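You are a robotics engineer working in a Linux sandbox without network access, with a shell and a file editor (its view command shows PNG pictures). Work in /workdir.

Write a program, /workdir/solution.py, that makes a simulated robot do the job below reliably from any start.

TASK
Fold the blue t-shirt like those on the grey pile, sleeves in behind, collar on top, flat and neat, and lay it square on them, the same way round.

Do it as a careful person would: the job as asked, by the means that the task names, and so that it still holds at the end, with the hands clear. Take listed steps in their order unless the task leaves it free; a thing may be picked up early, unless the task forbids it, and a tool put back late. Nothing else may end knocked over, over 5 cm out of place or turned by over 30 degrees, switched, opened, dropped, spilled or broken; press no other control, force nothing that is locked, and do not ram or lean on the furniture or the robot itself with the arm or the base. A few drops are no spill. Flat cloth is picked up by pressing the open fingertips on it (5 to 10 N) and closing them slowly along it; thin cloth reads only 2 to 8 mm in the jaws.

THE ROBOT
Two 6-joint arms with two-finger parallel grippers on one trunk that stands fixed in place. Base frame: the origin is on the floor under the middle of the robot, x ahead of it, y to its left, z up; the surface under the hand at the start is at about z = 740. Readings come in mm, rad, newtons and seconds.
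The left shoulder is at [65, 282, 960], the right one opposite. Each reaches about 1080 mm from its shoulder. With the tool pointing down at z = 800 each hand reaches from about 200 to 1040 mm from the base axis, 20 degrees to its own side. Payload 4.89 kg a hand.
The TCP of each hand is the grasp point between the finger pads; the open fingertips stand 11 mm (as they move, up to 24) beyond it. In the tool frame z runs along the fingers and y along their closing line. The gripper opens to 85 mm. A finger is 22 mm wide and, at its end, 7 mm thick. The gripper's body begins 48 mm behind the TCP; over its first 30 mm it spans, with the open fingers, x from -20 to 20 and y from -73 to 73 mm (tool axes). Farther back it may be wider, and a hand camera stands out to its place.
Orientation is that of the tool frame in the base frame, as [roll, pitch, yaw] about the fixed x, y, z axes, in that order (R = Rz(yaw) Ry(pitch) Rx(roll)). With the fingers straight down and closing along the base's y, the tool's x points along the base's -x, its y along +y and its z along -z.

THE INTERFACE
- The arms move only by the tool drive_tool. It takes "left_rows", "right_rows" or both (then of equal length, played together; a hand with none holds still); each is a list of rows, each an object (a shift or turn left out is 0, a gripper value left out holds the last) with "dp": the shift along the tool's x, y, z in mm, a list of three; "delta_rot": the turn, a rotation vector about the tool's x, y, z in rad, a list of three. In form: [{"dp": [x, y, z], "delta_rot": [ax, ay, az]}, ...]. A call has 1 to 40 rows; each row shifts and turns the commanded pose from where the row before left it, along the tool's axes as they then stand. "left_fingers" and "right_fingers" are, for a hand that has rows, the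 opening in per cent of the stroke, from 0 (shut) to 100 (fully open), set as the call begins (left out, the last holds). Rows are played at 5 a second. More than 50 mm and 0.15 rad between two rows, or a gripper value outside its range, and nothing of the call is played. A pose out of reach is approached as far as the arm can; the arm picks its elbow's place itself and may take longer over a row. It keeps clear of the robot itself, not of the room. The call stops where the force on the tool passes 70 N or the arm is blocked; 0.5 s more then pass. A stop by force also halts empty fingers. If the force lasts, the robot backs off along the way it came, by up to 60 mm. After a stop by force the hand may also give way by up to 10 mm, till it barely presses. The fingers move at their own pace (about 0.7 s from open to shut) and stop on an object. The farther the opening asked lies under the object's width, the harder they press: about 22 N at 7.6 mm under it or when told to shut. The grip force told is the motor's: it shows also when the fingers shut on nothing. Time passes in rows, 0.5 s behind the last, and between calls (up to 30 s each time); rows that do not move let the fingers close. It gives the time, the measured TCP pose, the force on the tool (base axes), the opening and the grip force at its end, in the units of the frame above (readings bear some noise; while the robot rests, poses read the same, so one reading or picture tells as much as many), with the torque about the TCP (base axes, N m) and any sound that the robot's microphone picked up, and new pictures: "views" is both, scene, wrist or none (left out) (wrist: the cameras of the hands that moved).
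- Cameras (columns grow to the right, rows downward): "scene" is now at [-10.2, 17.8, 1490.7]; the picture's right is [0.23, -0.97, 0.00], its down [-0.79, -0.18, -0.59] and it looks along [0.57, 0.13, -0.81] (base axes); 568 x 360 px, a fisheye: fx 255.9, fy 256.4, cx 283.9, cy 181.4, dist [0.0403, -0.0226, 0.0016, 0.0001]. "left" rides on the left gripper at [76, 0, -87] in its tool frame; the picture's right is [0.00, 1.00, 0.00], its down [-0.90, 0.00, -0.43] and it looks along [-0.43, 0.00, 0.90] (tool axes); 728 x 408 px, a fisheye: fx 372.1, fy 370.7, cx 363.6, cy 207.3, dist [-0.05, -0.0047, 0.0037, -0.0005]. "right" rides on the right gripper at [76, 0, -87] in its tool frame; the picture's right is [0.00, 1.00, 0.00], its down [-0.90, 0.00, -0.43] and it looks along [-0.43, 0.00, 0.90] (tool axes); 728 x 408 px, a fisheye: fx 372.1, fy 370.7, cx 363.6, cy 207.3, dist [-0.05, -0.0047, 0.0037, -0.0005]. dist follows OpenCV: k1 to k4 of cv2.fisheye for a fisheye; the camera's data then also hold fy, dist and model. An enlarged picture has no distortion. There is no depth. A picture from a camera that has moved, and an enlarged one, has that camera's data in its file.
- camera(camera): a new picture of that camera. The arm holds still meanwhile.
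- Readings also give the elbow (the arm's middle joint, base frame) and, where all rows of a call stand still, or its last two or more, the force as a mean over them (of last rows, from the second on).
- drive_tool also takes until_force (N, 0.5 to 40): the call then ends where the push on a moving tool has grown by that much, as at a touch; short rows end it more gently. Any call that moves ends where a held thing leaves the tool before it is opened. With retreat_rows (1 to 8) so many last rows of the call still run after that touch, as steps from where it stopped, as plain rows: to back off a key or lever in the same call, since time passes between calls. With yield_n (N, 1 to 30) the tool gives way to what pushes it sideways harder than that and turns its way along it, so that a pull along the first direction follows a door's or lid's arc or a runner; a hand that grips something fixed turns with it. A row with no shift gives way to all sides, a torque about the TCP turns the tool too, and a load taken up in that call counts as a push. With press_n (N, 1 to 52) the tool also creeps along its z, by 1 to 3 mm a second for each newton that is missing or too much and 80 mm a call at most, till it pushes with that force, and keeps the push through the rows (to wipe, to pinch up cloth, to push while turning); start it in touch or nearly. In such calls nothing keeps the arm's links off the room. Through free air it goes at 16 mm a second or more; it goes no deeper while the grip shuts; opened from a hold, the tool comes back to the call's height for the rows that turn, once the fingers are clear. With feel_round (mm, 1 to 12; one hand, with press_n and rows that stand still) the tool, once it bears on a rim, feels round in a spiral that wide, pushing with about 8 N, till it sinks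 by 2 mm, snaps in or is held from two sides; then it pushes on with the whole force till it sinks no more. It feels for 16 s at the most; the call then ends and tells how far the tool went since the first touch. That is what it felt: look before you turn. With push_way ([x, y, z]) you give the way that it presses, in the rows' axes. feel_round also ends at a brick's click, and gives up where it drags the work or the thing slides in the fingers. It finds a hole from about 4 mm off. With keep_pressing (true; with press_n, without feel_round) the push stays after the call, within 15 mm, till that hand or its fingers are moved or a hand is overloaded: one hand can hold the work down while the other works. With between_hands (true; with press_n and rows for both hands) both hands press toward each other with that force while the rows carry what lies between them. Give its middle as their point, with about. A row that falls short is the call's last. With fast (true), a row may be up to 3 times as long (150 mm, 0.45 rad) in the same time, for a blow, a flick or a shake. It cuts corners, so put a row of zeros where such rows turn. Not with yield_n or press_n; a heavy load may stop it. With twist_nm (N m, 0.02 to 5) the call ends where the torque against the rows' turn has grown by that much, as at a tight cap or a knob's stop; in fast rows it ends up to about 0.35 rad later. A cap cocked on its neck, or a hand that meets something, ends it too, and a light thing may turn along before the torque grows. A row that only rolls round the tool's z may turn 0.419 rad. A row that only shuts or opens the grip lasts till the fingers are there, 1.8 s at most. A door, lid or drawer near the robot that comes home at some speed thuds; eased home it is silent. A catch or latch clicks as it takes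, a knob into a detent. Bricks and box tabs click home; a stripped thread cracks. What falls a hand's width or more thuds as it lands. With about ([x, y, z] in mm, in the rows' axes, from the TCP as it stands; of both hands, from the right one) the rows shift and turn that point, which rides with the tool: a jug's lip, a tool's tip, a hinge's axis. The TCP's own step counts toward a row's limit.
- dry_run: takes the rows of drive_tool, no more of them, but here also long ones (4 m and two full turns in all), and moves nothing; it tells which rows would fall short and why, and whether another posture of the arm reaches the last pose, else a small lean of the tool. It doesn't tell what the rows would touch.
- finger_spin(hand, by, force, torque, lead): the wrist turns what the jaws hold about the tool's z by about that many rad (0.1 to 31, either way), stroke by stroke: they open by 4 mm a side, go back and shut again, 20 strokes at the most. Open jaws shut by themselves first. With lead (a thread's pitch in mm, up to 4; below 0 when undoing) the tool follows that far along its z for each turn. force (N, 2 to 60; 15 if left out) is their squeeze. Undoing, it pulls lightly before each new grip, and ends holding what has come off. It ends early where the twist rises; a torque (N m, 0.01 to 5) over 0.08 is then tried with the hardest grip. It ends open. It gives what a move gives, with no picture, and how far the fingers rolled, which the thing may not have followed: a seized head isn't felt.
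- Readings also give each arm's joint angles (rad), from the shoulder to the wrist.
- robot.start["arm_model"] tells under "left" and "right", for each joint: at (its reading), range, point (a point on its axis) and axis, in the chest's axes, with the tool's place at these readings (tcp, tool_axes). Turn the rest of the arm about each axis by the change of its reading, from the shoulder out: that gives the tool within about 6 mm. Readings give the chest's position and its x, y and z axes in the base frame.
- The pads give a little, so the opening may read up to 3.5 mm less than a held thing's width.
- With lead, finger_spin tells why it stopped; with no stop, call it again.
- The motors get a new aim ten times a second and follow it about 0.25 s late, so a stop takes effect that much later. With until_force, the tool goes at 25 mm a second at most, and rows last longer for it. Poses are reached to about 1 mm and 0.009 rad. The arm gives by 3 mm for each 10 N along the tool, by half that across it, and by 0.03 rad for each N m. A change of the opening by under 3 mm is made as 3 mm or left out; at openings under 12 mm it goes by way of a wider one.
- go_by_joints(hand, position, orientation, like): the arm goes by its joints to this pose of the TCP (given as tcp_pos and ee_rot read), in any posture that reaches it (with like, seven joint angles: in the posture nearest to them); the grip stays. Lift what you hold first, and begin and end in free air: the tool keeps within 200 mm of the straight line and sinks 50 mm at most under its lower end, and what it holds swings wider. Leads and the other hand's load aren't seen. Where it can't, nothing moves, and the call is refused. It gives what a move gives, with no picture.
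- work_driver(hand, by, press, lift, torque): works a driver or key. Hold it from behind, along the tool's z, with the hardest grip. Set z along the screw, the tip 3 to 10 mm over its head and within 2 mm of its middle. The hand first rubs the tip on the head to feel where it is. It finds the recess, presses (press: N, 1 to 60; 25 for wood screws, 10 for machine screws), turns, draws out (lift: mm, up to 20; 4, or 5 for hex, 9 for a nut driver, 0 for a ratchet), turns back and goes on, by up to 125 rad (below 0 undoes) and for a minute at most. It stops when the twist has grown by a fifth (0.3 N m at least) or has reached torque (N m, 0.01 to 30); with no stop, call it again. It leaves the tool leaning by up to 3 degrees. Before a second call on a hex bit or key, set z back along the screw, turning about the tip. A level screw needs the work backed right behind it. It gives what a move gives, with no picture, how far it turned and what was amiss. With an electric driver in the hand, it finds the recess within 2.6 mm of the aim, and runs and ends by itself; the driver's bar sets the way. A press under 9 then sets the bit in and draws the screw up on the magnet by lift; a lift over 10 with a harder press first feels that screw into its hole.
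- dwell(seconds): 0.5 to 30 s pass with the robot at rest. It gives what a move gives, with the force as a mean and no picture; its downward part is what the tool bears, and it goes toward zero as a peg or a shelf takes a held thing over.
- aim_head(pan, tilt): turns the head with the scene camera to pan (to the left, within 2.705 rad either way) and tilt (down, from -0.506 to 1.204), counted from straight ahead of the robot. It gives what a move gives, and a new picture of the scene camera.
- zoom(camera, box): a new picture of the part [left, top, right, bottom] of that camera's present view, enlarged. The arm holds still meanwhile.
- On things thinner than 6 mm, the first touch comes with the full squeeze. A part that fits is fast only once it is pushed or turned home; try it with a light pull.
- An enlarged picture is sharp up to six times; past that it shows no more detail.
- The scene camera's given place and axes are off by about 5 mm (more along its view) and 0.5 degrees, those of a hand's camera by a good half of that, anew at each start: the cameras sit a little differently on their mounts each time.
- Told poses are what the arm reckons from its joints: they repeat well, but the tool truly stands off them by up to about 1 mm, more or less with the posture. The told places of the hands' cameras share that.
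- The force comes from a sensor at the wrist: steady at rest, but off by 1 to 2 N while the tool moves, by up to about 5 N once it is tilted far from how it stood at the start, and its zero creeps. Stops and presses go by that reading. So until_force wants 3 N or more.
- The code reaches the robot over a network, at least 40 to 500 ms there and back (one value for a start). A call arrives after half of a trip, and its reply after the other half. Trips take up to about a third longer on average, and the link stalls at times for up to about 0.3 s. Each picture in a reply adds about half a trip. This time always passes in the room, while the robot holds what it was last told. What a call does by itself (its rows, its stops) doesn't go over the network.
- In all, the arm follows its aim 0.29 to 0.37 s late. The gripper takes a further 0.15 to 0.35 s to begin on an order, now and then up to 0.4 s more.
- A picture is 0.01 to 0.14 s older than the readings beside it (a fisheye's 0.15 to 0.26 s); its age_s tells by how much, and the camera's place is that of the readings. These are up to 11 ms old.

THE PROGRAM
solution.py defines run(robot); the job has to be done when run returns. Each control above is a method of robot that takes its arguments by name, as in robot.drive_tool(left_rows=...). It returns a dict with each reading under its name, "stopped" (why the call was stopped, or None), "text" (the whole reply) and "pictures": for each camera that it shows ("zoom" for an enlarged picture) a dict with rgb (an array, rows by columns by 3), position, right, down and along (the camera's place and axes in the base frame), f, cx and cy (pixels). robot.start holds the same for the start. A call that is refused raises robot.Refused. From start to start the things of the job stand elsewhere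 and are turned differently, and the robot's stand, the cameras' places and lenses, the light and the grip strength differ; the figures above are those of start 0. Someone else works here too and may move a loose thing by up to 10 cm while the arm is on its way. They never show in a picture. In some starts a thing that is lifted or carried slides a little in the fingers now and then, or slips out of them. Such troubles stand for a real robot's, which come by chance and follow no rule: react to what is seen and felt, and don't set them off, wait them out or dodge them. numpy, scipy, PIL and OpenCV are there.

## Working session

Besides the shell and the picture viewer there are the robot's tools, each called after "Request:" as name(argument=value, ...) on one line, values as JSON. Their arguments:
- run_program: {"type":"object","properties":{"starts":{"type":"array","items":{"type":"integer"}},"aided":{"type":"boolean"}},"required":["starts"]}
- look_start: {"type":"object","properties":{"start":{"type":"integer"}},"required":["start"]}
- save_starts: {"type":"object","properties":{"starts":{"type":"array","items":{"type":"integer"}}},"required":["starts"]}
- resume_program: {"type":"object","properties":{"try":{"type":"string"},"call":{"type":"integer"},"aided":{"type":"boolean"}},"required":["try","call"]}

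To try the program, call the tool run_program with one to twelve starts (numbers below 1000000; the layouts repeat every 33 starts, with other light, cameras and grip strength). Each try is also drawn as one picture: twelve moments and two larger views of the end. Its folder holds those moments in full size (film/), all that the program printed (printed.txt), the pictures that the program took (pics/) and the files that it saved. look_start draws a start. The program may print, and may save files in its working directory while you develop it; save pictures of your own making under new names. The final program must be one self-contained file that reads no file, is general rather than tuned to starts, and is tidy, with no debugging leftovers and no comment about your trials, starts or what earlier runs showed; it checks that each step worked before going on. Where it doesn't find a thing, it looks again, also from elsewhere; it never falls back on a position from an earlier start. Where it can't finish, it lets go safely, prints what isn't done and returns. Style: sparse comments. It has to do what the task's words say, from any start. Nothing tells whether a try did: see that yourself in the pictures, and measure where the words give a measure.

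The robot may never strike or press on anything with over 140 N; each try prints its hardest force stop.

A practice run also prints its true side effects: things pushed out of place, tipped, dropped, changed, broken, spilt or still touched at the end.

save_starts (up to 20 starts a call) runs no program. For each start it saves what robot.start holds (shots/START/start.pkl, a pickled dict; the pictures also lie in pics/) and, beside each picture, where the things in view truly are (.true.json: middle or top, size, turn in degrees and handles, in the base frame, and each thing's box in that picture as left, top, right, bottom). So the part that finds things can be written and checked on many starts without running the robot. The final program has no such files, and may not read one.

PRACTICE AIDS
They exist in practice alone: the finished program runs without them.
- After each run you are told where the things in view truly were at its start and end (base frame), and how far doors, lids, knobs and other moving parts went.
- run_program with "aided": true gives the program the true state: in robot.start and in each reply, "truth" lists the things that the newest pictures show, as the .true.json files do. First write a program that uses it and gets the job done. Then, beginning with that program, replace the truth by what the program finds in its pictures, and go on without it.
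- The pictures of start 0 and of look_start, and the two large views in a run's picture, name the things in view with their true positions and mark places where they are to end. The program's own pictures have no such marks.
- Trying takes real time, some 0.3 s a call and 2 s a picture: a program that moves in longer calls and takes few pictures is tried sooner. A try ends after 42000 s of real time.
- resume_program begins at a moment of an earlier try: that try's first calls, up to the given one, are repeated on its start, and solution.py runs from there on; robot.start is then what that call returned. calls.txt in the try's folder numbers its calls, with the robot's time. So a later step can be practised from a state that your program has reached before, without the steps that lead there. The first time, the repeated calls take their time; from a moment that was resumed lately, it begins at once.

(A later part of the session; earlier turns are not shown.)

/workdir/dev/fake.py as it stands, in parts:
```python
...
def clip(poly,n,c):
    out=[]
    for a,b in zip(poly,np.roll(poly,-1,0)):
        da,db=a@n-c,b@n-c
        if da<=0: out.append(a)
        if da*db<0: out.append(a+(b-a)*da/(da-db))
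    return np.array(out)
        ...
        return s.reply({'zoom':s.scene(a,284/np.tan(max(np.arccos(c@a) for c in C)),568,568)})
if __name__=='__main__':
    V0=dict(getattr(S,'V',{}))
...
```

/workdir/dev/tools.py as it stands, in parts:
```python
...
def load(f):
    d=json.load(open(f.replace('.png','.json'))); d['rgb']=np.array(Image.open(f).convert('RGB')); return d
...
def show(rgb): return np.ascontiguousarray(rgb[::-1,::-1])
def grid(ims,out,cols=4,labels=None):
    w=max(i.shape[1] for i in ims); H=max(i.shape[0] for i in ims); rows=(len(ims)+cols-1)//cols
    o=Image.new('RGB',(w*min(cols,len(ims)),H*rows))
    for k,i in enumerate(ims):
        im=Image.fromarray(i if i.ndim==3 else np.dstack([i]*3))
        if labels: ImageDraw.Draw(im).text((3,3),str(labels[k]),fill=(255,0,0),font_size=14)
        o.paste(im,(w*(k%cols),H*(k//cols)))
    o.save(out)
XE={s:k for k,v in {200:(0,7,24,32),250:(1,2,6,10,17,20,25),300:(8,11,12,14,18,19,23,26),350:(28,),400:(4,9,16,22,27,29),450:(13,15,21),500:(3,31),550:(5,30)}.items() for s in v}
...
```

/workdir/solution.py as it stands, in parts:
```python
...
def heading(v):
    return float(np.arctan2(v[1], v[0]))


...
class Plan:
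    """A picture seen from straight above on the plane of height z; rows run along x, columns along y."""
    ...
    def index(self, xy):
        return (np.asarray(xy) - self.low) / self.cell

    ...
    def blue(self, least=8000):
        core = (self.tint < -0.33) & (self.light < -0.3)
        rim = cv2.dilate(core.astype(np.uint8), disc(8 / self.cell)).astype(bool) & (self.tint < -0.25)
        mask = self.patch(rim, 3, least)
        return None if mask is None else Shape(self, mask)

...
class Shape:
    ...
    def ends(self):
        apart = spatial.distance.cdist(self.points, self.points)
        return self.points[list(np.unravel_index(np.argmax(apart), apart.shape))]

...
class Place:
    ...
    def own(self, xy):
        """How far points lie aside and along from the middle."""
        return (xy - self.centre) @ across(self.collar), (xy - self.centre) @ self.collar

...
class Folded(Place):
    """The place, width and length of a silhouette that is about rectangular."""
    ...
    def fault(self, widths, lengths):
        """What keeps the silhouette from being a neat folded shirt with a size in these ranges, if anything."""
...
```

Request:
run_program(starts=[100,103,104,106,107,112,115,119,122,127,129,130], aided=false)

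```text
start 100: the program ran to its end; ended at 1517 s after 577 calls; force stops 0; side effects: none; picture: runs/028_start100/film.png
truly, at the start (base frame, mm): blue work t-shirt middle [515.0, -427.0, 779.0], its own corners (two of the hem, then the upper outer ends) [[382.0, -427.0, 742.0], [465.0, -424.0, 742.0], [525.0, -496.0, 741.0], [400.0, -338.0, 741.0]], the middle of its top edge [632.0, -397.0, 742.0], 14% lying open
truly, at the end (base frame, mm): blue work t-shirt middle [568.0, -306.0, 748.0], its own corners (two of the hem, then the upper outer ends) [[535.0, -669.0, 756.0], [644.0, -661.0, 742.0], [468.0, -147.0, 747.0], [658.0, -123.0, 750.0]], the middle of its top edge [561.0, 1.0, 742.0], 47% lying open
On the pile: 299 x 373 mm, edges within 12 mm of the pile's
Folding anew: it has slid on the pile
Trying again: the shirt slipped from the fingers
Not done with the blue shirt: the pile cannot be brought within reach

start 103: the program ran to its end; ended at 890 s after 352 calls; force stops 0; side effects: none; picture: runs/028_start103/film.png
truly, at the start (base frame, mm): blue work t-shirt middle [672.0, 48.0, 779.0], its own corners (two of the hem, then the upper outer ends) [[545.0, 87.0, 742.0], [625.0, 66.0, 742.0], [662.0, -20.0, 741.0], [588.0, 167.0, 741.0]], the middle of its top edge [794.0, 43.0, 742.0], 14% lying open; folded work t-shirt middle [664.0, -364.0, 769.0], turned -91.0 degrees; folded work t-shirt middle [680.0, -362.0, 749.0], turned -94.0 degrees
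truly, at the end (base frame, mm): blue work t-shirt middle [637.0, -355.0, 791.0], its own corners (two of the hem, then the upper outer ends) [[777.0, -318.0, 791.0], [762.0, -397.0, 788.0], [720.0, -345.0, 784.0], [740.0, -398.0, 793.0]], the middle of its top edge [823.0, -324.0, 781.0], 28% lying open
On the pile: 315 x 371 mm, edges within 22 mm of the pile's
Folding anew: its size is off
On the pile: 291 x 376 mm, edges within 11 mm of the pile's
The blue shirt lies folded on the pile

start 104: the program ran to its end; ended at 1935 s after 678 calls; force stops 0; side effects: none; picture: runs/028_start104/film.png
truly, at the start (base frame, mm): blue work t-shirt middle [774.0, -152.0, 779.0], its own corners (two of the hem, then the upper outer ends) [[652.0, -100.0, 742.0], [729.0, -129.0, 742.0], [757.0, -219.0, 741.0], [702.0, -25.0, 741.0]], the middle of its top edge [894.0, -169.0, 742.0], 14% lying open
truly, at the end (base frame, mm): blue work t-shirt middle [843.0, -46.0, 744.0], its own corners (two of the hem, then the upper outer ends) [[525.0, 169.0, 703.0], [520.0, -298.0, 719.0], [1031.0, -389.0, 741.0], [999.0, 312.0, 759.0]], the middle of its top edge [902.0, -38.0, 742.0], 74% lying open
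On the pile: 305 x 365 mm, edges within 14 mm of the pile's
Folding anew: its collar does not show in the middle
Folding anew: its collar does not show in the middle
On the pile: 294 x 366 mm, edges within 11 mm of the pile's
Folding anew: its collar does not show in the middle
Trying again: the shirt slipped from the fingers
Trying again: stopped in row 6 (right hand): the held thing left the tool; the commanded pose is now the measured one
Trying again: the shirt slipped from the fingers
Not done with the blue shirt: it could not be folded and laid on the pile

start 106: the program ran to its end; ended at 308 s after 137 calls; force stops 0; side effects: none; picture: runs/028_start106/film.png
truly, at the start (base frame, mm): blue work t-shirt middle [397.0, 10.0, 779.0], its own corners (two of the hem, then the upper outer ends) [[268.0, 38.0, 742.0], [349.0, 23.0, 742.0], [393.0, -59.0, 741.0], [303.0, 121.0, 741.0]], the middle of its top edge [519.0, 15.0, 742.0], 14% lying open; folded work t-shirt middle [526.0, -414.0, 769.0], turned -87.0 degrees; folded work t-shirt middle [541.0, -406.0, 749.0], turned -89.0 degrees
truly, at the end (base frame, mm): blue work t-shirt middle [496.0, -422.0, 792.0], its own corners (two of the hem, then the upper outer ends) [[619.0, -379.0, 786.0], [621.0, -484.0, 784.0], [592.0, -362.0, 803.0], [574.0, -427.0, 784.0]], the middle of its top edge [678.0, -402.0, 781.0], 28% lying open
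On the pile: 299 x 375 mm, edges within 18 mm of the pile's
The blue shirt lies folded on the pile

start 107: the program ran to its end; ended at 1663 s after 669 calls; force stops 1, the hardest at 84 N; side effects: none; picture: runs/028_start107/film.png
truly, at the start (base frame, mm): blue work t-shirt middle [549.0, 87.0, 779.0], its own corners (two of the hem, then the upper outer ends) [[421.0, 123.0, 742.0], [501.0, 103.0, 742.0], [540.0, 18.0, 741.0], [461.0, 203.0, 741.0]], the middle of its top edge [670.0, 85.0, 742.0], 14% lying open; folded work t-shirt middle [515.0, -427.0, 769.0], turned -89.0 degrees
truly, at the end (base frame, mm): blue work t-shirt middle [504.0, -418.0, 791.0], its own corners (two of the hem, then the upper outer ends) [[624.0, -391.0, 786.0], [639.0, -448.0, 788.0], [621.0, -380.0, 791.0], [567.0, -438.0, 796.0]], the middle of its top edge [688.0, -405.0, 781.0], 29% lying open
Trying again: the shirt slipped from the fingers
Trying again: stopped in row 4 (right hand): the force on the tool passed its limit at 84 N (the readings are from after the stop); the commanded pose is now the measured one
Trying again: the shirt slipped from the fingers
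Not done with the blue shirt: it could not be folded and laid on the pile

start 112: the program ran to its end; ended at 342 s after 143 calls; force stops 0; side effects: none; picture: runs/028_start112/film.png
truly, at the start (base frame, mm): blue work t-shirt middle [672.0, -4.0, 779.0], its own corners (two of the hem, then the upper outer ends) [[561.0, 69.0, 742.0], [632.0, 26.0, 742.0], [643.0, -67.0, 741.0], [624.0, 133.0, 741.0]], the middle of its top edge [787.0, -42.0, 742.0], 14% lying open; folded work t-shirt middle [746.0, -445.0, 769.0], turned -88.0 degrees
truly, at the end (base frame, mm): blue work t-shirt middle [722.0, -433.0, 792.0], its own corners (two of the hem, then the upper outer ends) [[860.0, -382.0, 791.0], [829.0, -447.0, 788.0], [802.0, -368.0, 797.0], [808.0, -434.0, 782.0]], the middle of its top edge [916.0, -437.0, 781.0], 29% lying open
On the pile: 296 x 385 mm, edges within 11 mm of the pile's
The blue shirt lies folded on the pile

start 115: the program ran to its end; ended at 1906 s after 673 calls; force stops 0; side effects: none; picture: runs/028_start115/film.png
truly, at the start (base frame, mm): blue work t-shirt middle [661.0, 53.0, 779.0], its own corners (two of the hem, then the upper outer ends) [[529.0, 56.0, 742.0], [611.0, 57.0, 742.0], [670.0, -16.0, 741.0], [548.0, 144.0, 741.0]], the middle of its top edge [780.0, 80.0, 742.0], 14% lying open; folded work t-shirt middle [659.0, -391.0, 769.0], turned -69.0 degrees; folded work t-shirt middle [669.0, -386.0, 749.0], turned -72.0 degrees
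truly, at the end (base frame, mm): blue work t-shirt middle [803.0, 58.0, 746.0], its own corners (two of the hem, then the upper outer ends) [[597.0, -72.0, 746.0], [924.0, -363.0, 754.0], [548.0, -42.0, 745.0], [814.0, 418.0, 741.0]], the middle of its top edge [713.0, 290.0, 742.0], 55% lying open
Trying again: the shirt slipped from the fingers
On the pile: 319 x 365 mm, edges within 22 mm of the pile's
Folding anew: its size is off
Trying again: the shirt slipped from the fingers
Trying again: the shirt slipped from the fingers
Trying again: the shirt slipped from the fingers
Trying again: the shirt slipped from the fingers
Not done with the blue shirt: it could not be folded and laid on the pile

start 119: the program ran to its end; ended at 349 s after 144 calls; force stops 0; side effects: none; picture: runs/028_start119/film.png
truly, at the start (base frame, mm): blue work t-shirt middle [526.0, -78.0, 779.0], its own corners (two of the hem, then the upper outer ends) [[424.0, 6.0, 742.0], [490.0, -44.0, 742.0], [491.0, -138.0, 741.0], [493.0, 64.0, 741.0]], the middle of its top edge [637.0, -129.0, 742.0], 14% lying open; folded work t-shirt middle [582.0, -454.0, 769.0], turned -82.0 degrees; folded work t-shirt middle [596.0, -439.0, 749.0], turned -84.0 degrees
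truly, at the end (base frame, mm): blue work t-shirt middle [571.0, -437.0, 791.0], its own corners (two of the hem, then the upper outer ends) [[722.0, -374.0, 783.0], [702.0, -458.0, 783.0], [661.0, -358.0, 793.0], [655.0, -452.0, 789.0]], the middle of its top edge [752.0, -409.0, 781.0], 27% lying open
On the pile: 292 x 364 mm, edges within 11 mm of the pile's
The blue shirt lies folded on the pile

start 122: the program ran to its end; ended at 362 s after 151 calls; force stops 0; side effects: none; picture: runs/028_start122/film.png
truly, at the start (base frame, mm): blue work t-shirt middle [581.0, 95.0, 779.0], its own corners (two of the hem, then the upper outer ends) [[449.0, 97.0, 742.0], [532.0, 99.0, 742.0], [590.0, 26.0, 741.0], [468.0, 185.0, 741.0]], the middle of its top edge [699.0, 123.0, 742.0], 14% lying open; folded work t-shirt middle [594.0, -332.0, 769.0], turned -90.0 degrees; folded work t-shirt middle [611.0, -328.0, 749.0], turned -92.0 degrees; white washing tub middle [735.0, 690.0, 775.0], turned -4.0 degrees
truly, at the end (base frame, mm): blue work t-shirt middle [570.0, -324.0, 791.0], its own corners (two of the hem, then the upper outer ends) [[688.0, -269.0, 791.0], [717.0, -373.0, 784.0], [662.0, -267.0, 805.0], [654.0, -378.0, 792.0]], the middle of its top edge [751.0, -308.0, 781.0], 28% lying open
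On the pile: 287 x 366 mm, edges within 12 mm of the pile's
The blue shirt lies folded on the pile

start 127: the program ran to its end; ended at 431 s after 173 calls; force stops 0; side effects: none; picture: runs/028_start127/film.png
truly, at the start (base frame, mm): blue work t-shirt middle [607.0, -89.0, 779.0], its own corners (two of the hem, then the upper outer ends) [[481.0, -50.0, 742.0], [560.0, -71.0, 742.0], [597.0, -158.0, 741.0], [523.0, 30.0, 741.0]], the middle of its top edge [729.0, -94.0, 742.0], 14% lying open; folded work t-shirt middle [640.0, -497.0, 769.0], turned -68.0 degrees; folded work t-shirt middle [649.0, -493.0, 749.0], turned -71.0 degrees
truly, at the end (base frame, mm): blue work t-shirt middle [627.0, -482.0, 792.0], its own corners (two of the hem, then the upper outer ends) [[727.0, -428.0, 787.0], [754.0, -441.0, 790.0], [713.0, -412.0, 796.0], [706.0, -421.0, 796.0]], the middle of its top edge [804.0, -422.0, 781.0], 28% lying open
Trying again: the shirt slipped from the fingers
On the pile: 289 x 379 mm, edges within 12 mm of the pile's
The blue shirt lies folded on the pile

start 129: the program ran to its end; ended at 373 s after 141 calls; force stops 0; side effects: none; picture: runs/028_start129/film.png
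truly, at the start (base frame, mm): blue work t-shirt middle [787.0, 198.0, 779.0], its own corners (two of the hem, then the upper outer ends) [[688.0, 286.0, 742.0], [751.0, 233.0, 742.0], [749.0, 140.0, 741.0], [759.0, 341.0, 741.0]], the middle of its top edge [895.0, 143.0, 742.0], 14% lying open; folded work t-shirt middle [853.0, -223.0, 769.0], turned -100.0 degrees
truly, at the end (base frame, mm): blue work t-shirt middle [806.0, 232.0, 746.0], its own corners (two of the hem, then the upper outer ends) [[861.0, 593.0, 742.0], [779.0, 588.0, 742.0], [901.0, 51.0, 745.0], [713.0, 66.0, 741.0]], the middle of its top edge [793.0, -57.0, 749.0], 49% lying open
Not done with the blue shirt: the pile cannot be brought within reach

start 130: the program ran to its end; ended at 785 s after 299 calls; force stops 0; side effects: none; picture: runs/028_start130/film.png
truly, at the start (base frame, mm): blue work t-shirt middle [734.0, -321.0, 779.0], its own corners (two of the hem, then the upper outer ends) [[628.0, -241.0, 742.0], [696.0, -289.0, 742.0], [700.0, -382.0, 741.0], [696.0, -181.0, 741.0]], the middle of its top edge [846.0, -368.0, 742.0], 14% lying open; folded work t-shirt middle [844.0, -658.0, 769.0], turned -107.0 degrees; folded work t-shirt middle [858.0, -649.0, 749.0], turned -110.0 degrees
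truly, at the end (base frame, mm): blue work t-shirt middle [825.0, -633.0, 793.0], its own corners (two of the hem, then the upper outer ends) [[966.0, -657.0, 793.0], [924.0, -727.0, 793.0], [906.0, -645.0, 795.0], [897.0, -727.0, 802.0]], the middle of its top edge [984.0, -706.0, 781.0], 27% lying open
Folding anew: its size is off
Trying again: the shirt slipped from the fingers
On the pile: 295 x 362 mm, edges within 7 mm of the pile's
The blue shirt lies folded on the pile
```

```bash
cd /workdir && ls runs/028_start100 && ls runs/028_start100/pics | wc -l && ls runs/028_start100/pics | tail -12 && head -20 runs/028_start100/calls.txt | cut -c1-200 && cat dev/tools.py
```

```text
calls.txt
film
film.png
pics
printed.txt
solution.py
456
594_zoom.json
594_zoom.png
595_left.json
595_left.png
595_right.json
595_right.png
603_scene.json
603_scene.png
604_zoom.json
604_zoom.png
605_scene.json
605_scene.png
1 2.5 s drive_tool
2 3.7 s aim_head
3 5.4 s aim_head
4 5.9 s zoom
5 9.1 s drive_tool
6 12.0 s drive_tool
7 12.4 s zoom
8 16.0 s drive_tool
9 17.4 s drive_tool
10 21.4 s drive_tool
11 22.8 s drive_tool
12 29.3 s drive_tool
13 30.6 s drive_tool
14 36.4 s drive_tool
15 39.3 s drive_tool
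16 39.7 s zoom
17 43.3 s drive_tool
18 44.7 s drive_tool
19 48.7 s drive_tool
20 50.2 s drive_tool
import json,pickle,glob,os,re,numpy as np,cv2
from PIL import Image,ImageDraw
np.set_printoptions(precision=2,suppress=True,linewidth=200)
def load(f):
    d=json.load(open(f.replace('.png','.json'))); d['rgb']=np.array(Image.open(f).convert('RGB')); return d
def start(s): return pickle.load(open(f'/workdir/shots/{s}/start.pkl','rb'))
def show(rgb): return np.ascontiguousarray(rgb[::-1,::-1])
def grid(ims,out,cols=4,labels=None):
    w=max(i.shape[1] for i in ims); H=max(i.shape[0] for i in ims); rows=(len(ims)+cols-1)//cols
    o=Image.new('RGB',(w*min(cols,len(ims)),H*rows))
    for k,i in enumerate(ims):
        im=Image.fromarray(i if i.ndim==3 else np.dstack([i]*3))
        if labels: ImageDraw.Draw(im).text((3,3),str(labels[k]),fill=(255,0,0),font_size=14)
        o.paste(im,(w*(k%cols),H*(k//cols)))
    o.save(out)
XE={s:k for k,v in {200:(0,7,24,32),250:(1,2,6,10,17,20,25),300:(8,11,12,14,18,19,23,26),350:(28,),400:(4,9,16,22,27,29),450:(13,15,21),500:(3,31),550:(5,30)}.items() for s in v}
def calls(run,s,kind='*'):
    return [(int(os.path.basename(f)[1:4]),pickle.load(open(f,'rb'))) for f in sorted(glob.glob(f'/workdir/runs/{run}_start{s}/c[0-9][0-9][0-9]_{kind}.pkl'))]
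```

View /workdir/runs/028_start106/film.png

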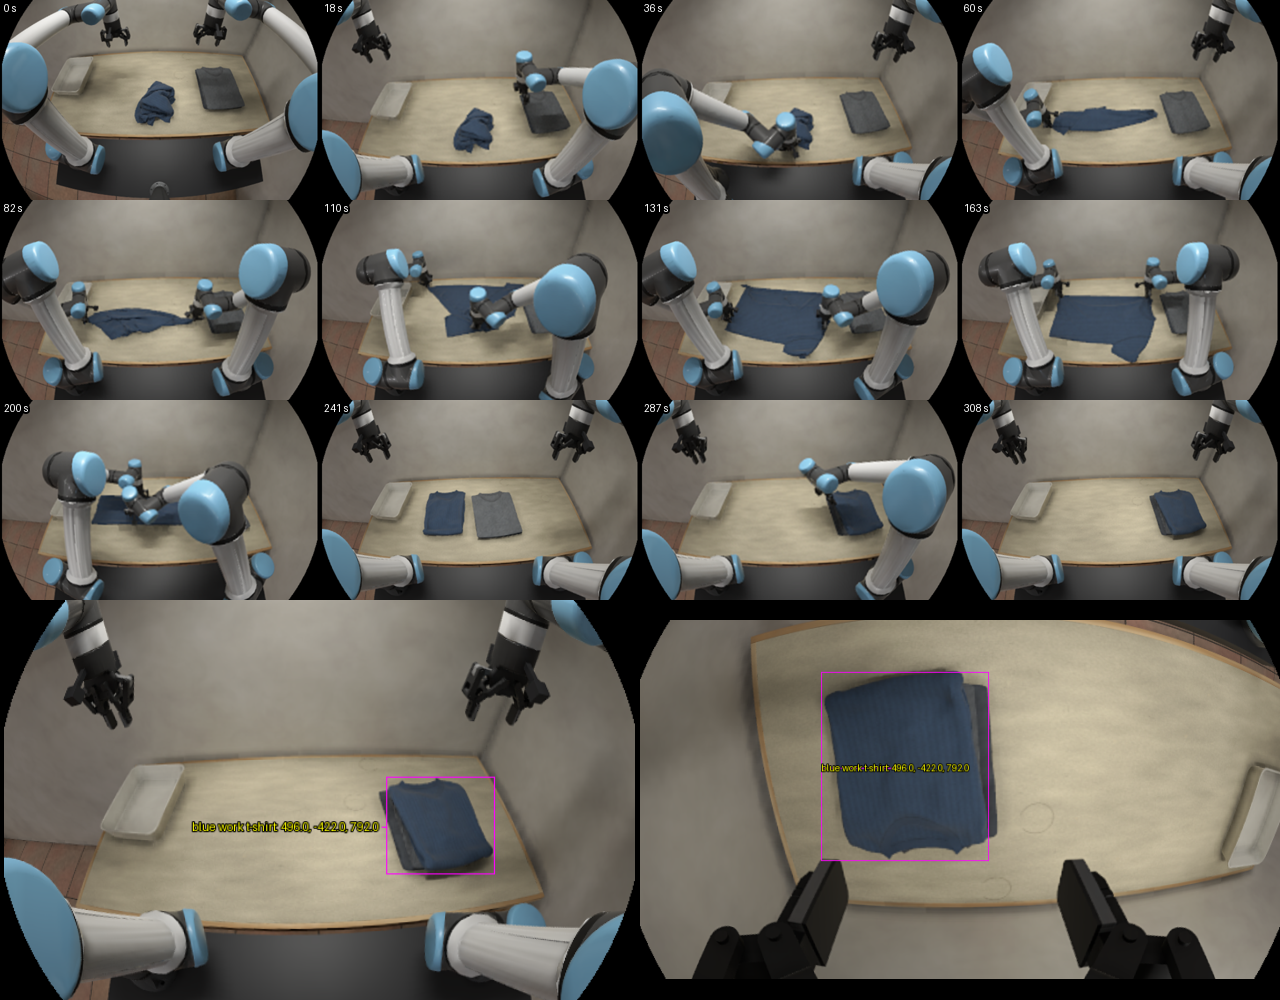

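```bash
cd /workdir && cat > dev/ends.py <<'EOF'
"""Last hand-camera picture of each try, seen from above. usage: ends.py run starts..."""
import sys; sys.path.insert(0,'/workdir/dev'); sys.path.insert(0,'/workdir')
from tools import *
import solution as S
run=sys.argv[1]; ims=[]; labs=[]
for s in sys.argv[2:]:
    fs=sorted(glob.glob(f'/workdir/runs/{run}_start{s}/pics/*_left.png')+glob.glob(f'/workdir/runs/{run}_start{s}/pics/*_right.png'),key=lambda f:int(os.path.basename(f).split('_')[0]))
    p=load(fs[-1]); pos=np.array(p['position']); al=np.array(p['along']); c=(pos+al*(787-pos[2])/al[2])[:2]
    sh=S.Plan(p,c-420,c+420,787).blue()
    if sh is None: continue
    c=sh.centre; pl=S.Plan(p,c-270,c+270,787,1.3); sh=pl.blue(); f=S.Folded(sh); a,b=f.own(sh.points)
    print(s,os.path.basename(fs[-1]),'centre',f.centre,'head %.1f'%np.degrees(S.heading(f.collar)),'ptp %.0f x %.0f'%(np.ptp(a),np.ptp(b)),'w %.0f l %.0f notch %.1f'%(f.width,f.length,f.notch),f.fault((250,322),(336,408)))
    im=np.clip(pl.rgb.astype(float)*1.5,0,255).astype(np.uint8); ims.append(show(im)); labs.append(s)
grid(ims,'/workdir/pics/a.png',4,labs)
EOF
python dev/ends.py 028 103 106 107 112 119 122 127 130
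```

```text
103 384_right.png centre [ 654.23 -347.5 ] head 7.6 ptp 296 x 380 w 278 l 373 notch 20.1 None
106 161_right.png centre [ 507.91 -427.67] head 6.0 ptp 309 x 371 w 278 l 371 notch 14.2 None
107 697_right.png centre [ 519.21 -422.73] head 4.4 ptp 320 x 375 w 284 l 371 notch 20.5 None
112 169_right.png centre [ 746.4  -439.58] head 4.2 ptp 302 x 388 w 276 l 375 notch 18.9 None
119 170_right.png centre [ 589.49 -437.81] head 9.1 ptp 304 x 366 w 269 l 366 notch 17.4 None
122 177_right.png centre [ 584.47 -329.44] head 3.0 ptp 298 x 369 w 270 l 369 notch 14.8 None
127 200_right.png centre [ 637.08 -482.52] head 19.0 ptp 296 x 383 w 269 l 377 notch 21.6 None
130 329_right.png centre [ 842.41 -634.73] head -23.1 ptp 304 x 361 w 288 l 355 notch 20.1 None
```

View /workdir/pics/a.png

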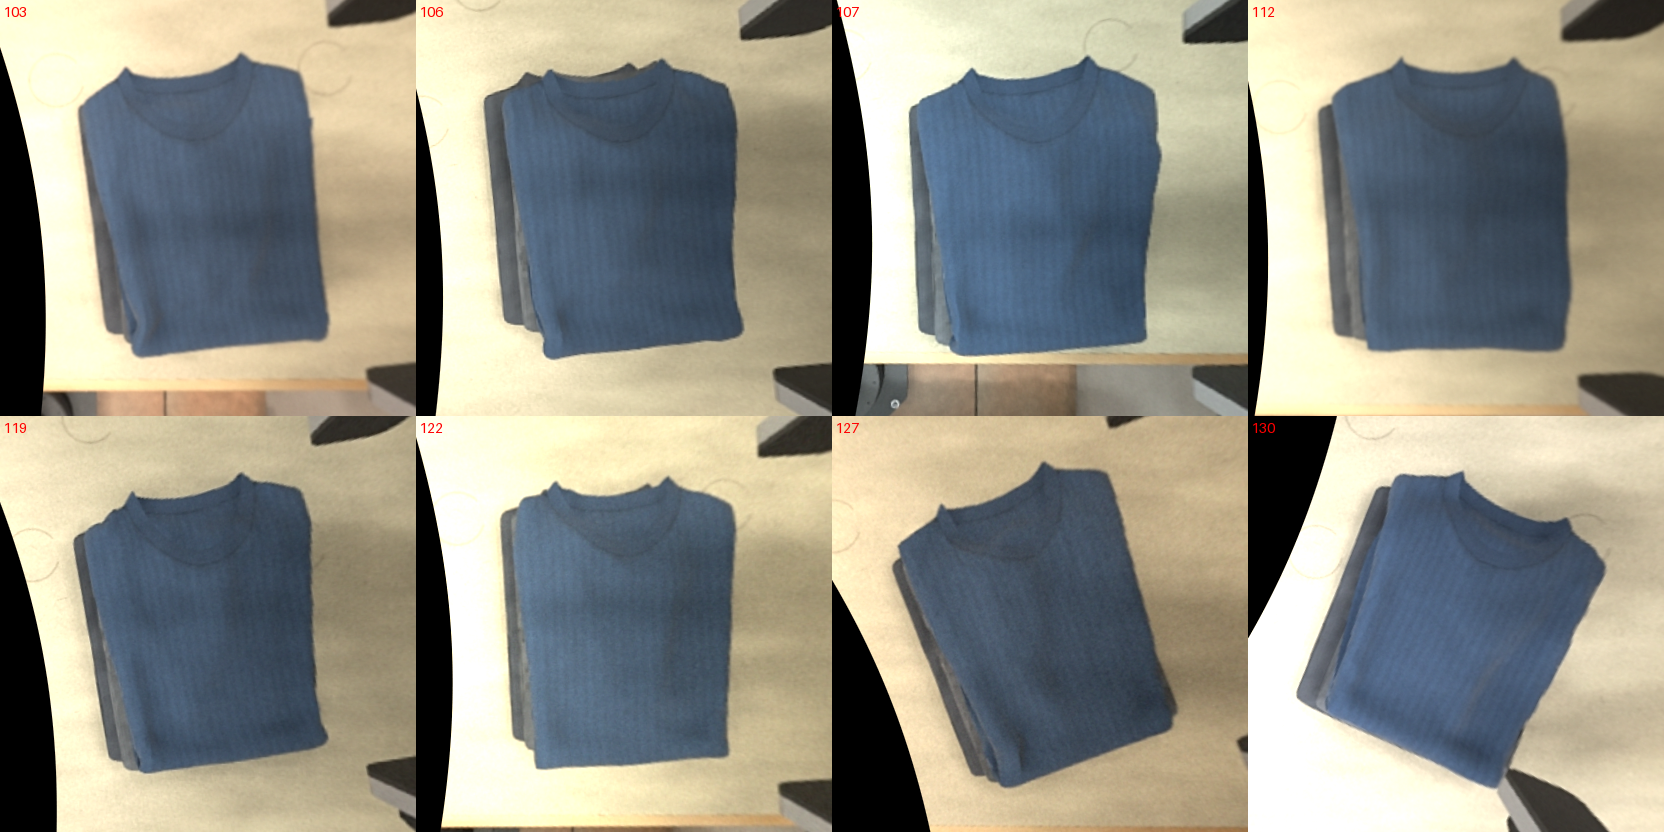

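```bash
cd /workdir && cat > dev/overs.py <<'EOF'
"""Overhead hand-camera pictures (open fingers, single hand, high) of a try. usage: overs.py run start [first last]"""
import sys; sys.path.insert(0,'/workdir/dev'); sys.path.insert(0,'/workdir')
from tools import *
import solution as S
def num(f): return int(os.path.basename(f).split('_')[0])
def overs(run,s):
    fs=sorted(glob.glob(f'/workdir/runs/{run}_start{s}/pics/*_left.png')+glob.glob(f'/workdir/runs/{run}_start{s}/pics/*_right.png'),key=num)
    out=[]
    for f in fs:
        j=json.load(open(f.replace('.png','.json')))
        if j['position'][2]>1130 and num(f)>0 and sum(num(g)==num(f) for g in fs)==1: out.append(f)
    return out
if __name__=='__main__':
    run=sys.argv[1]; ims=[]; labs=[]
    for s in sys.argv[2].split(','):
        fs=overs(run,s)
        if len(sys.argv)>3: fs=[f for f in fs if int(sys.argv[3])<=num(f)<=int(sys.argv[4])]
        for f in fs:
            p=load(f); pos=np.array(p['position']); al=np.array(p['along']); c=(pos+al*(779-pos[2])/al[2])[:2]
            c=c+0.25*(pos[:2]-c)
            pl=S.Plan(p,c-280,c+280,779,1.8); im=np.clip(pl.rgb.astype(float)*1.5,0,255).astype(np.uint8).copy()
            i=pl.index(pos[:2]).astype(int); cv2.circle(im,(int(i[1]),int(i[0])),3,(255,0,0),-1)
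            ims.append(show(im)); labs.append(f'{s} {os.path.basename(f)[:-4]} {c[0]:.0f},{c[1]:.0f}')
    grid(ims,'/workdir/pics/a.png',6,labs)
EOF
python dev/overs.py 028 106,112,119
```

```text
(no output)
```

View /workdir/pics/a.png

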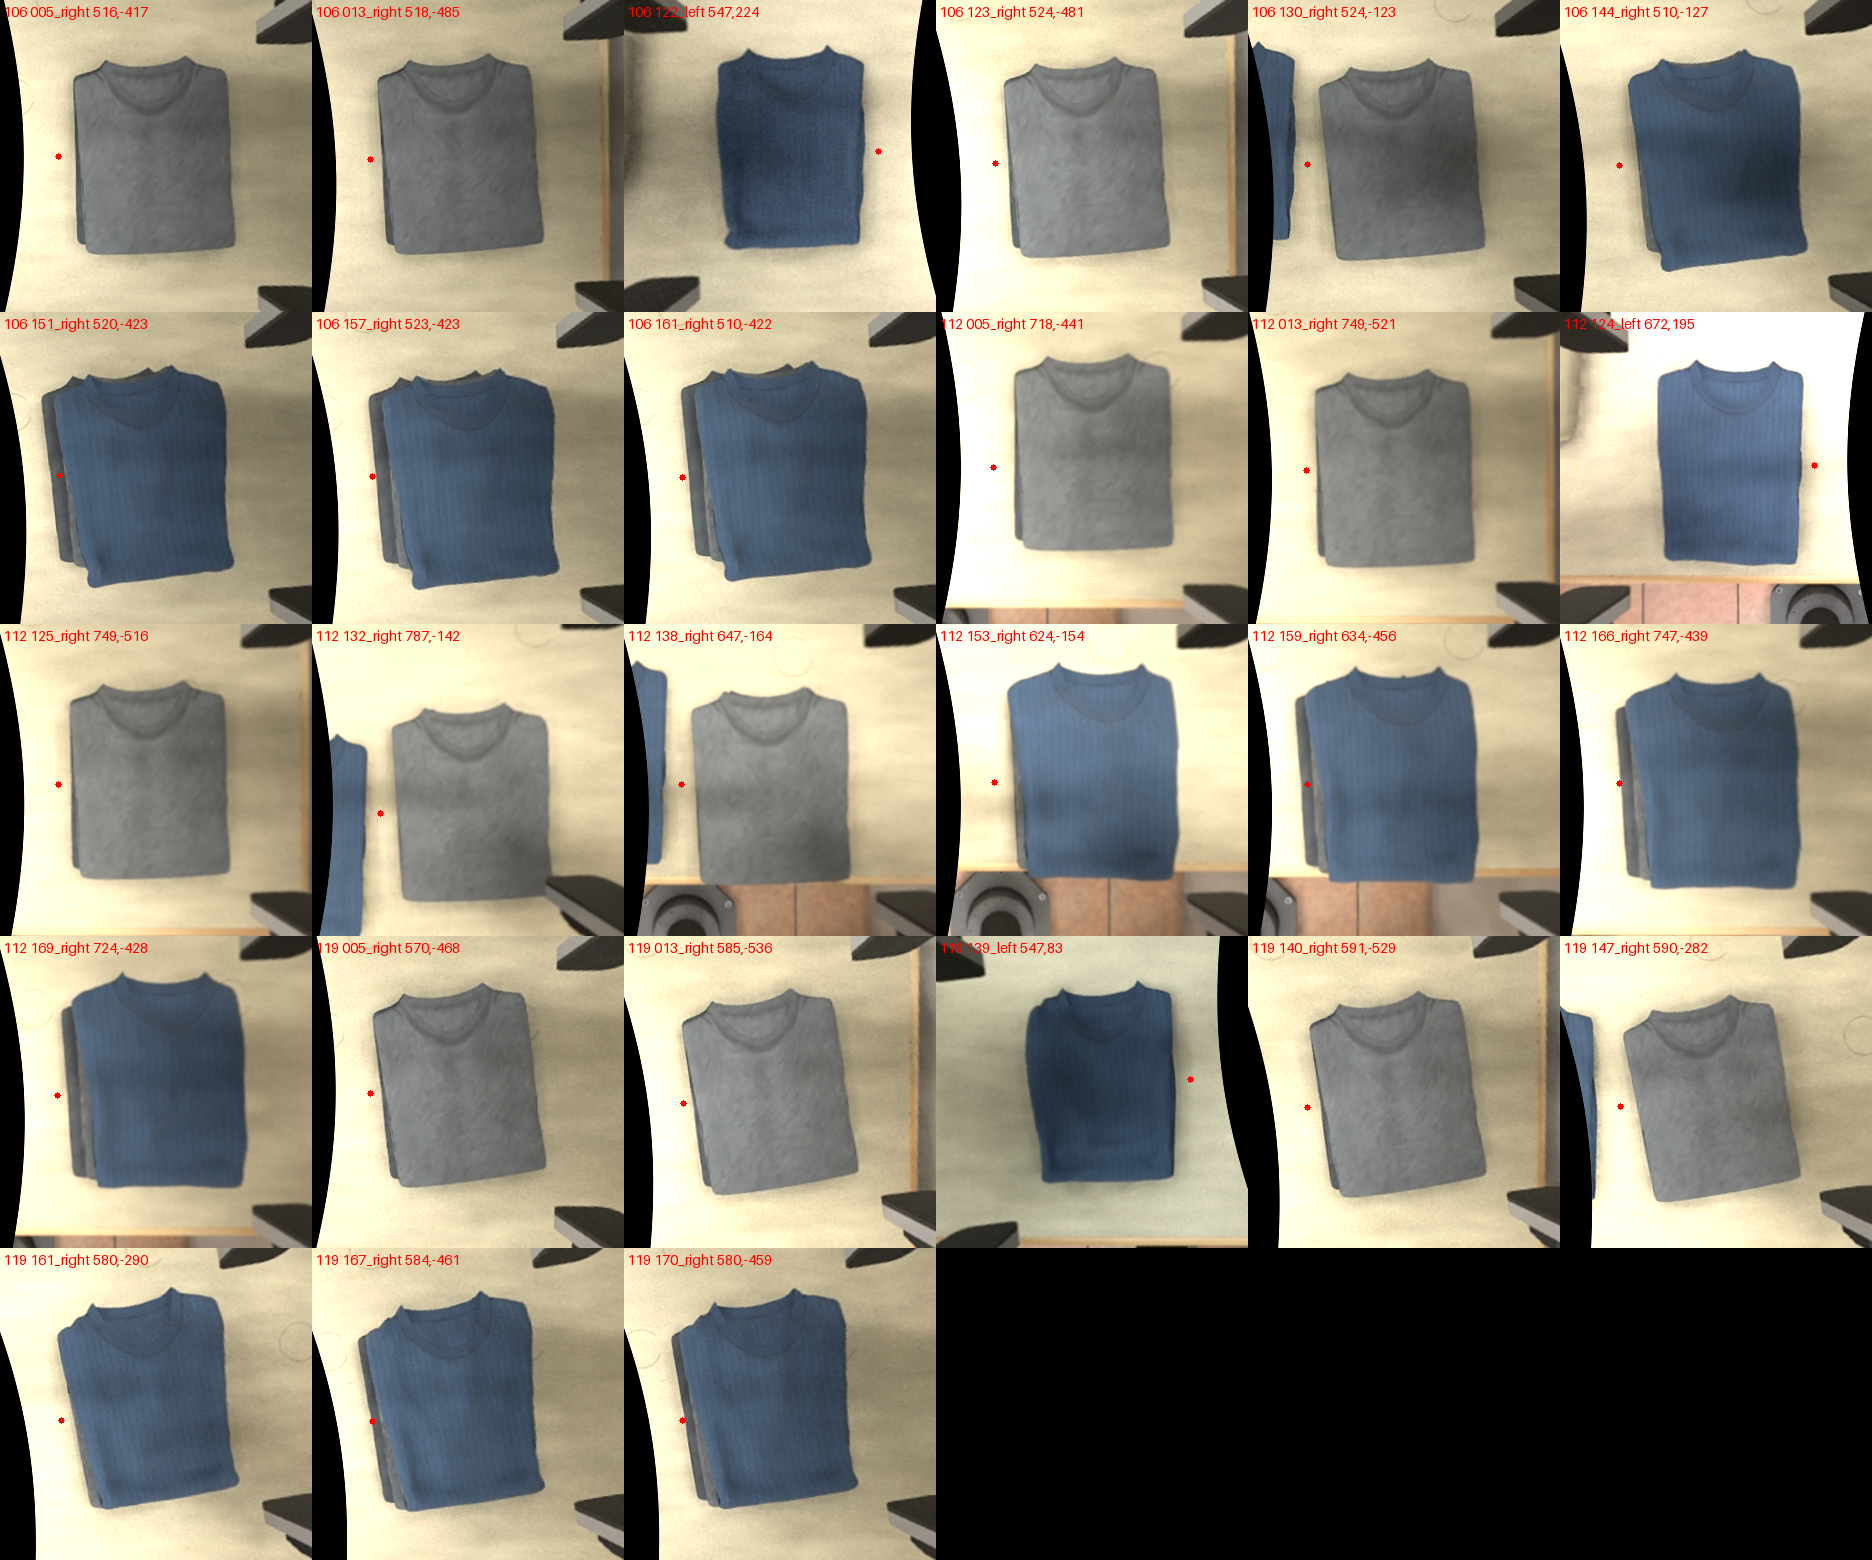

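```bash
cd /workdir && python dev/overs.py 028 100,104,129 && cp pics/a.png pics/b.png && cat > dev/seq2.py <<'EOF'
"""The shirt after each step of a try, from its enlarged pictures. usage: seq2.py run start [first last]"""
import sys; sys.path.insert(0,'/workdir/dev'); sys.path.insert(0,'/workdir')
from tools import *
import solution as S
def num(f): return int(os.path.basename(f).split('_')[0])
def looks(run,s):
    fs=sorted(glob.glob(f'/workdir/runs/{run}_start{s}/pics/*.png'),key=num); out=[]
    for a,b in zip(fs,fs[1:]):
        if a.endswith('scene.png') and b.endswith('zoom.png'): out.append((a,b))
    return out
if __name__=='__main__':
    run,s=sys.argv[1],int(sys.argv[2]); ims=[]; labs=[]; xe=XE[s%33]
    L=looks(run,s)
    if len(sys.argv)>3: L=[l for l in L if int(sys.argv[3])<=num(l[0])<=int(sys.argv[4])]
    c=S.Plan(load(looks(run,s)[0][0]),(xe,-1000),(xe+700,1000),743,4).blue().centre
    for a,b in L:
        lo,hi=(xe-30,c[1]-640),(xe+700,c[1]+700)
        p=S.Plan(load(a),lo,hi,743,4.5); z=S.Plan(load(b),lo,hi,743,4.5)
        im=np.where(z.seen[...,None],z.rgb,p.rgb); ims.append(show(np.clip(im*1.35,0,255).astype(np.uint8))); labs.append(num(a))
    grid(ims,'/workdir/pics/a.png',6,labs)
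EOF
python dev/seq2.py 028 107
```

```text
(no output)
```

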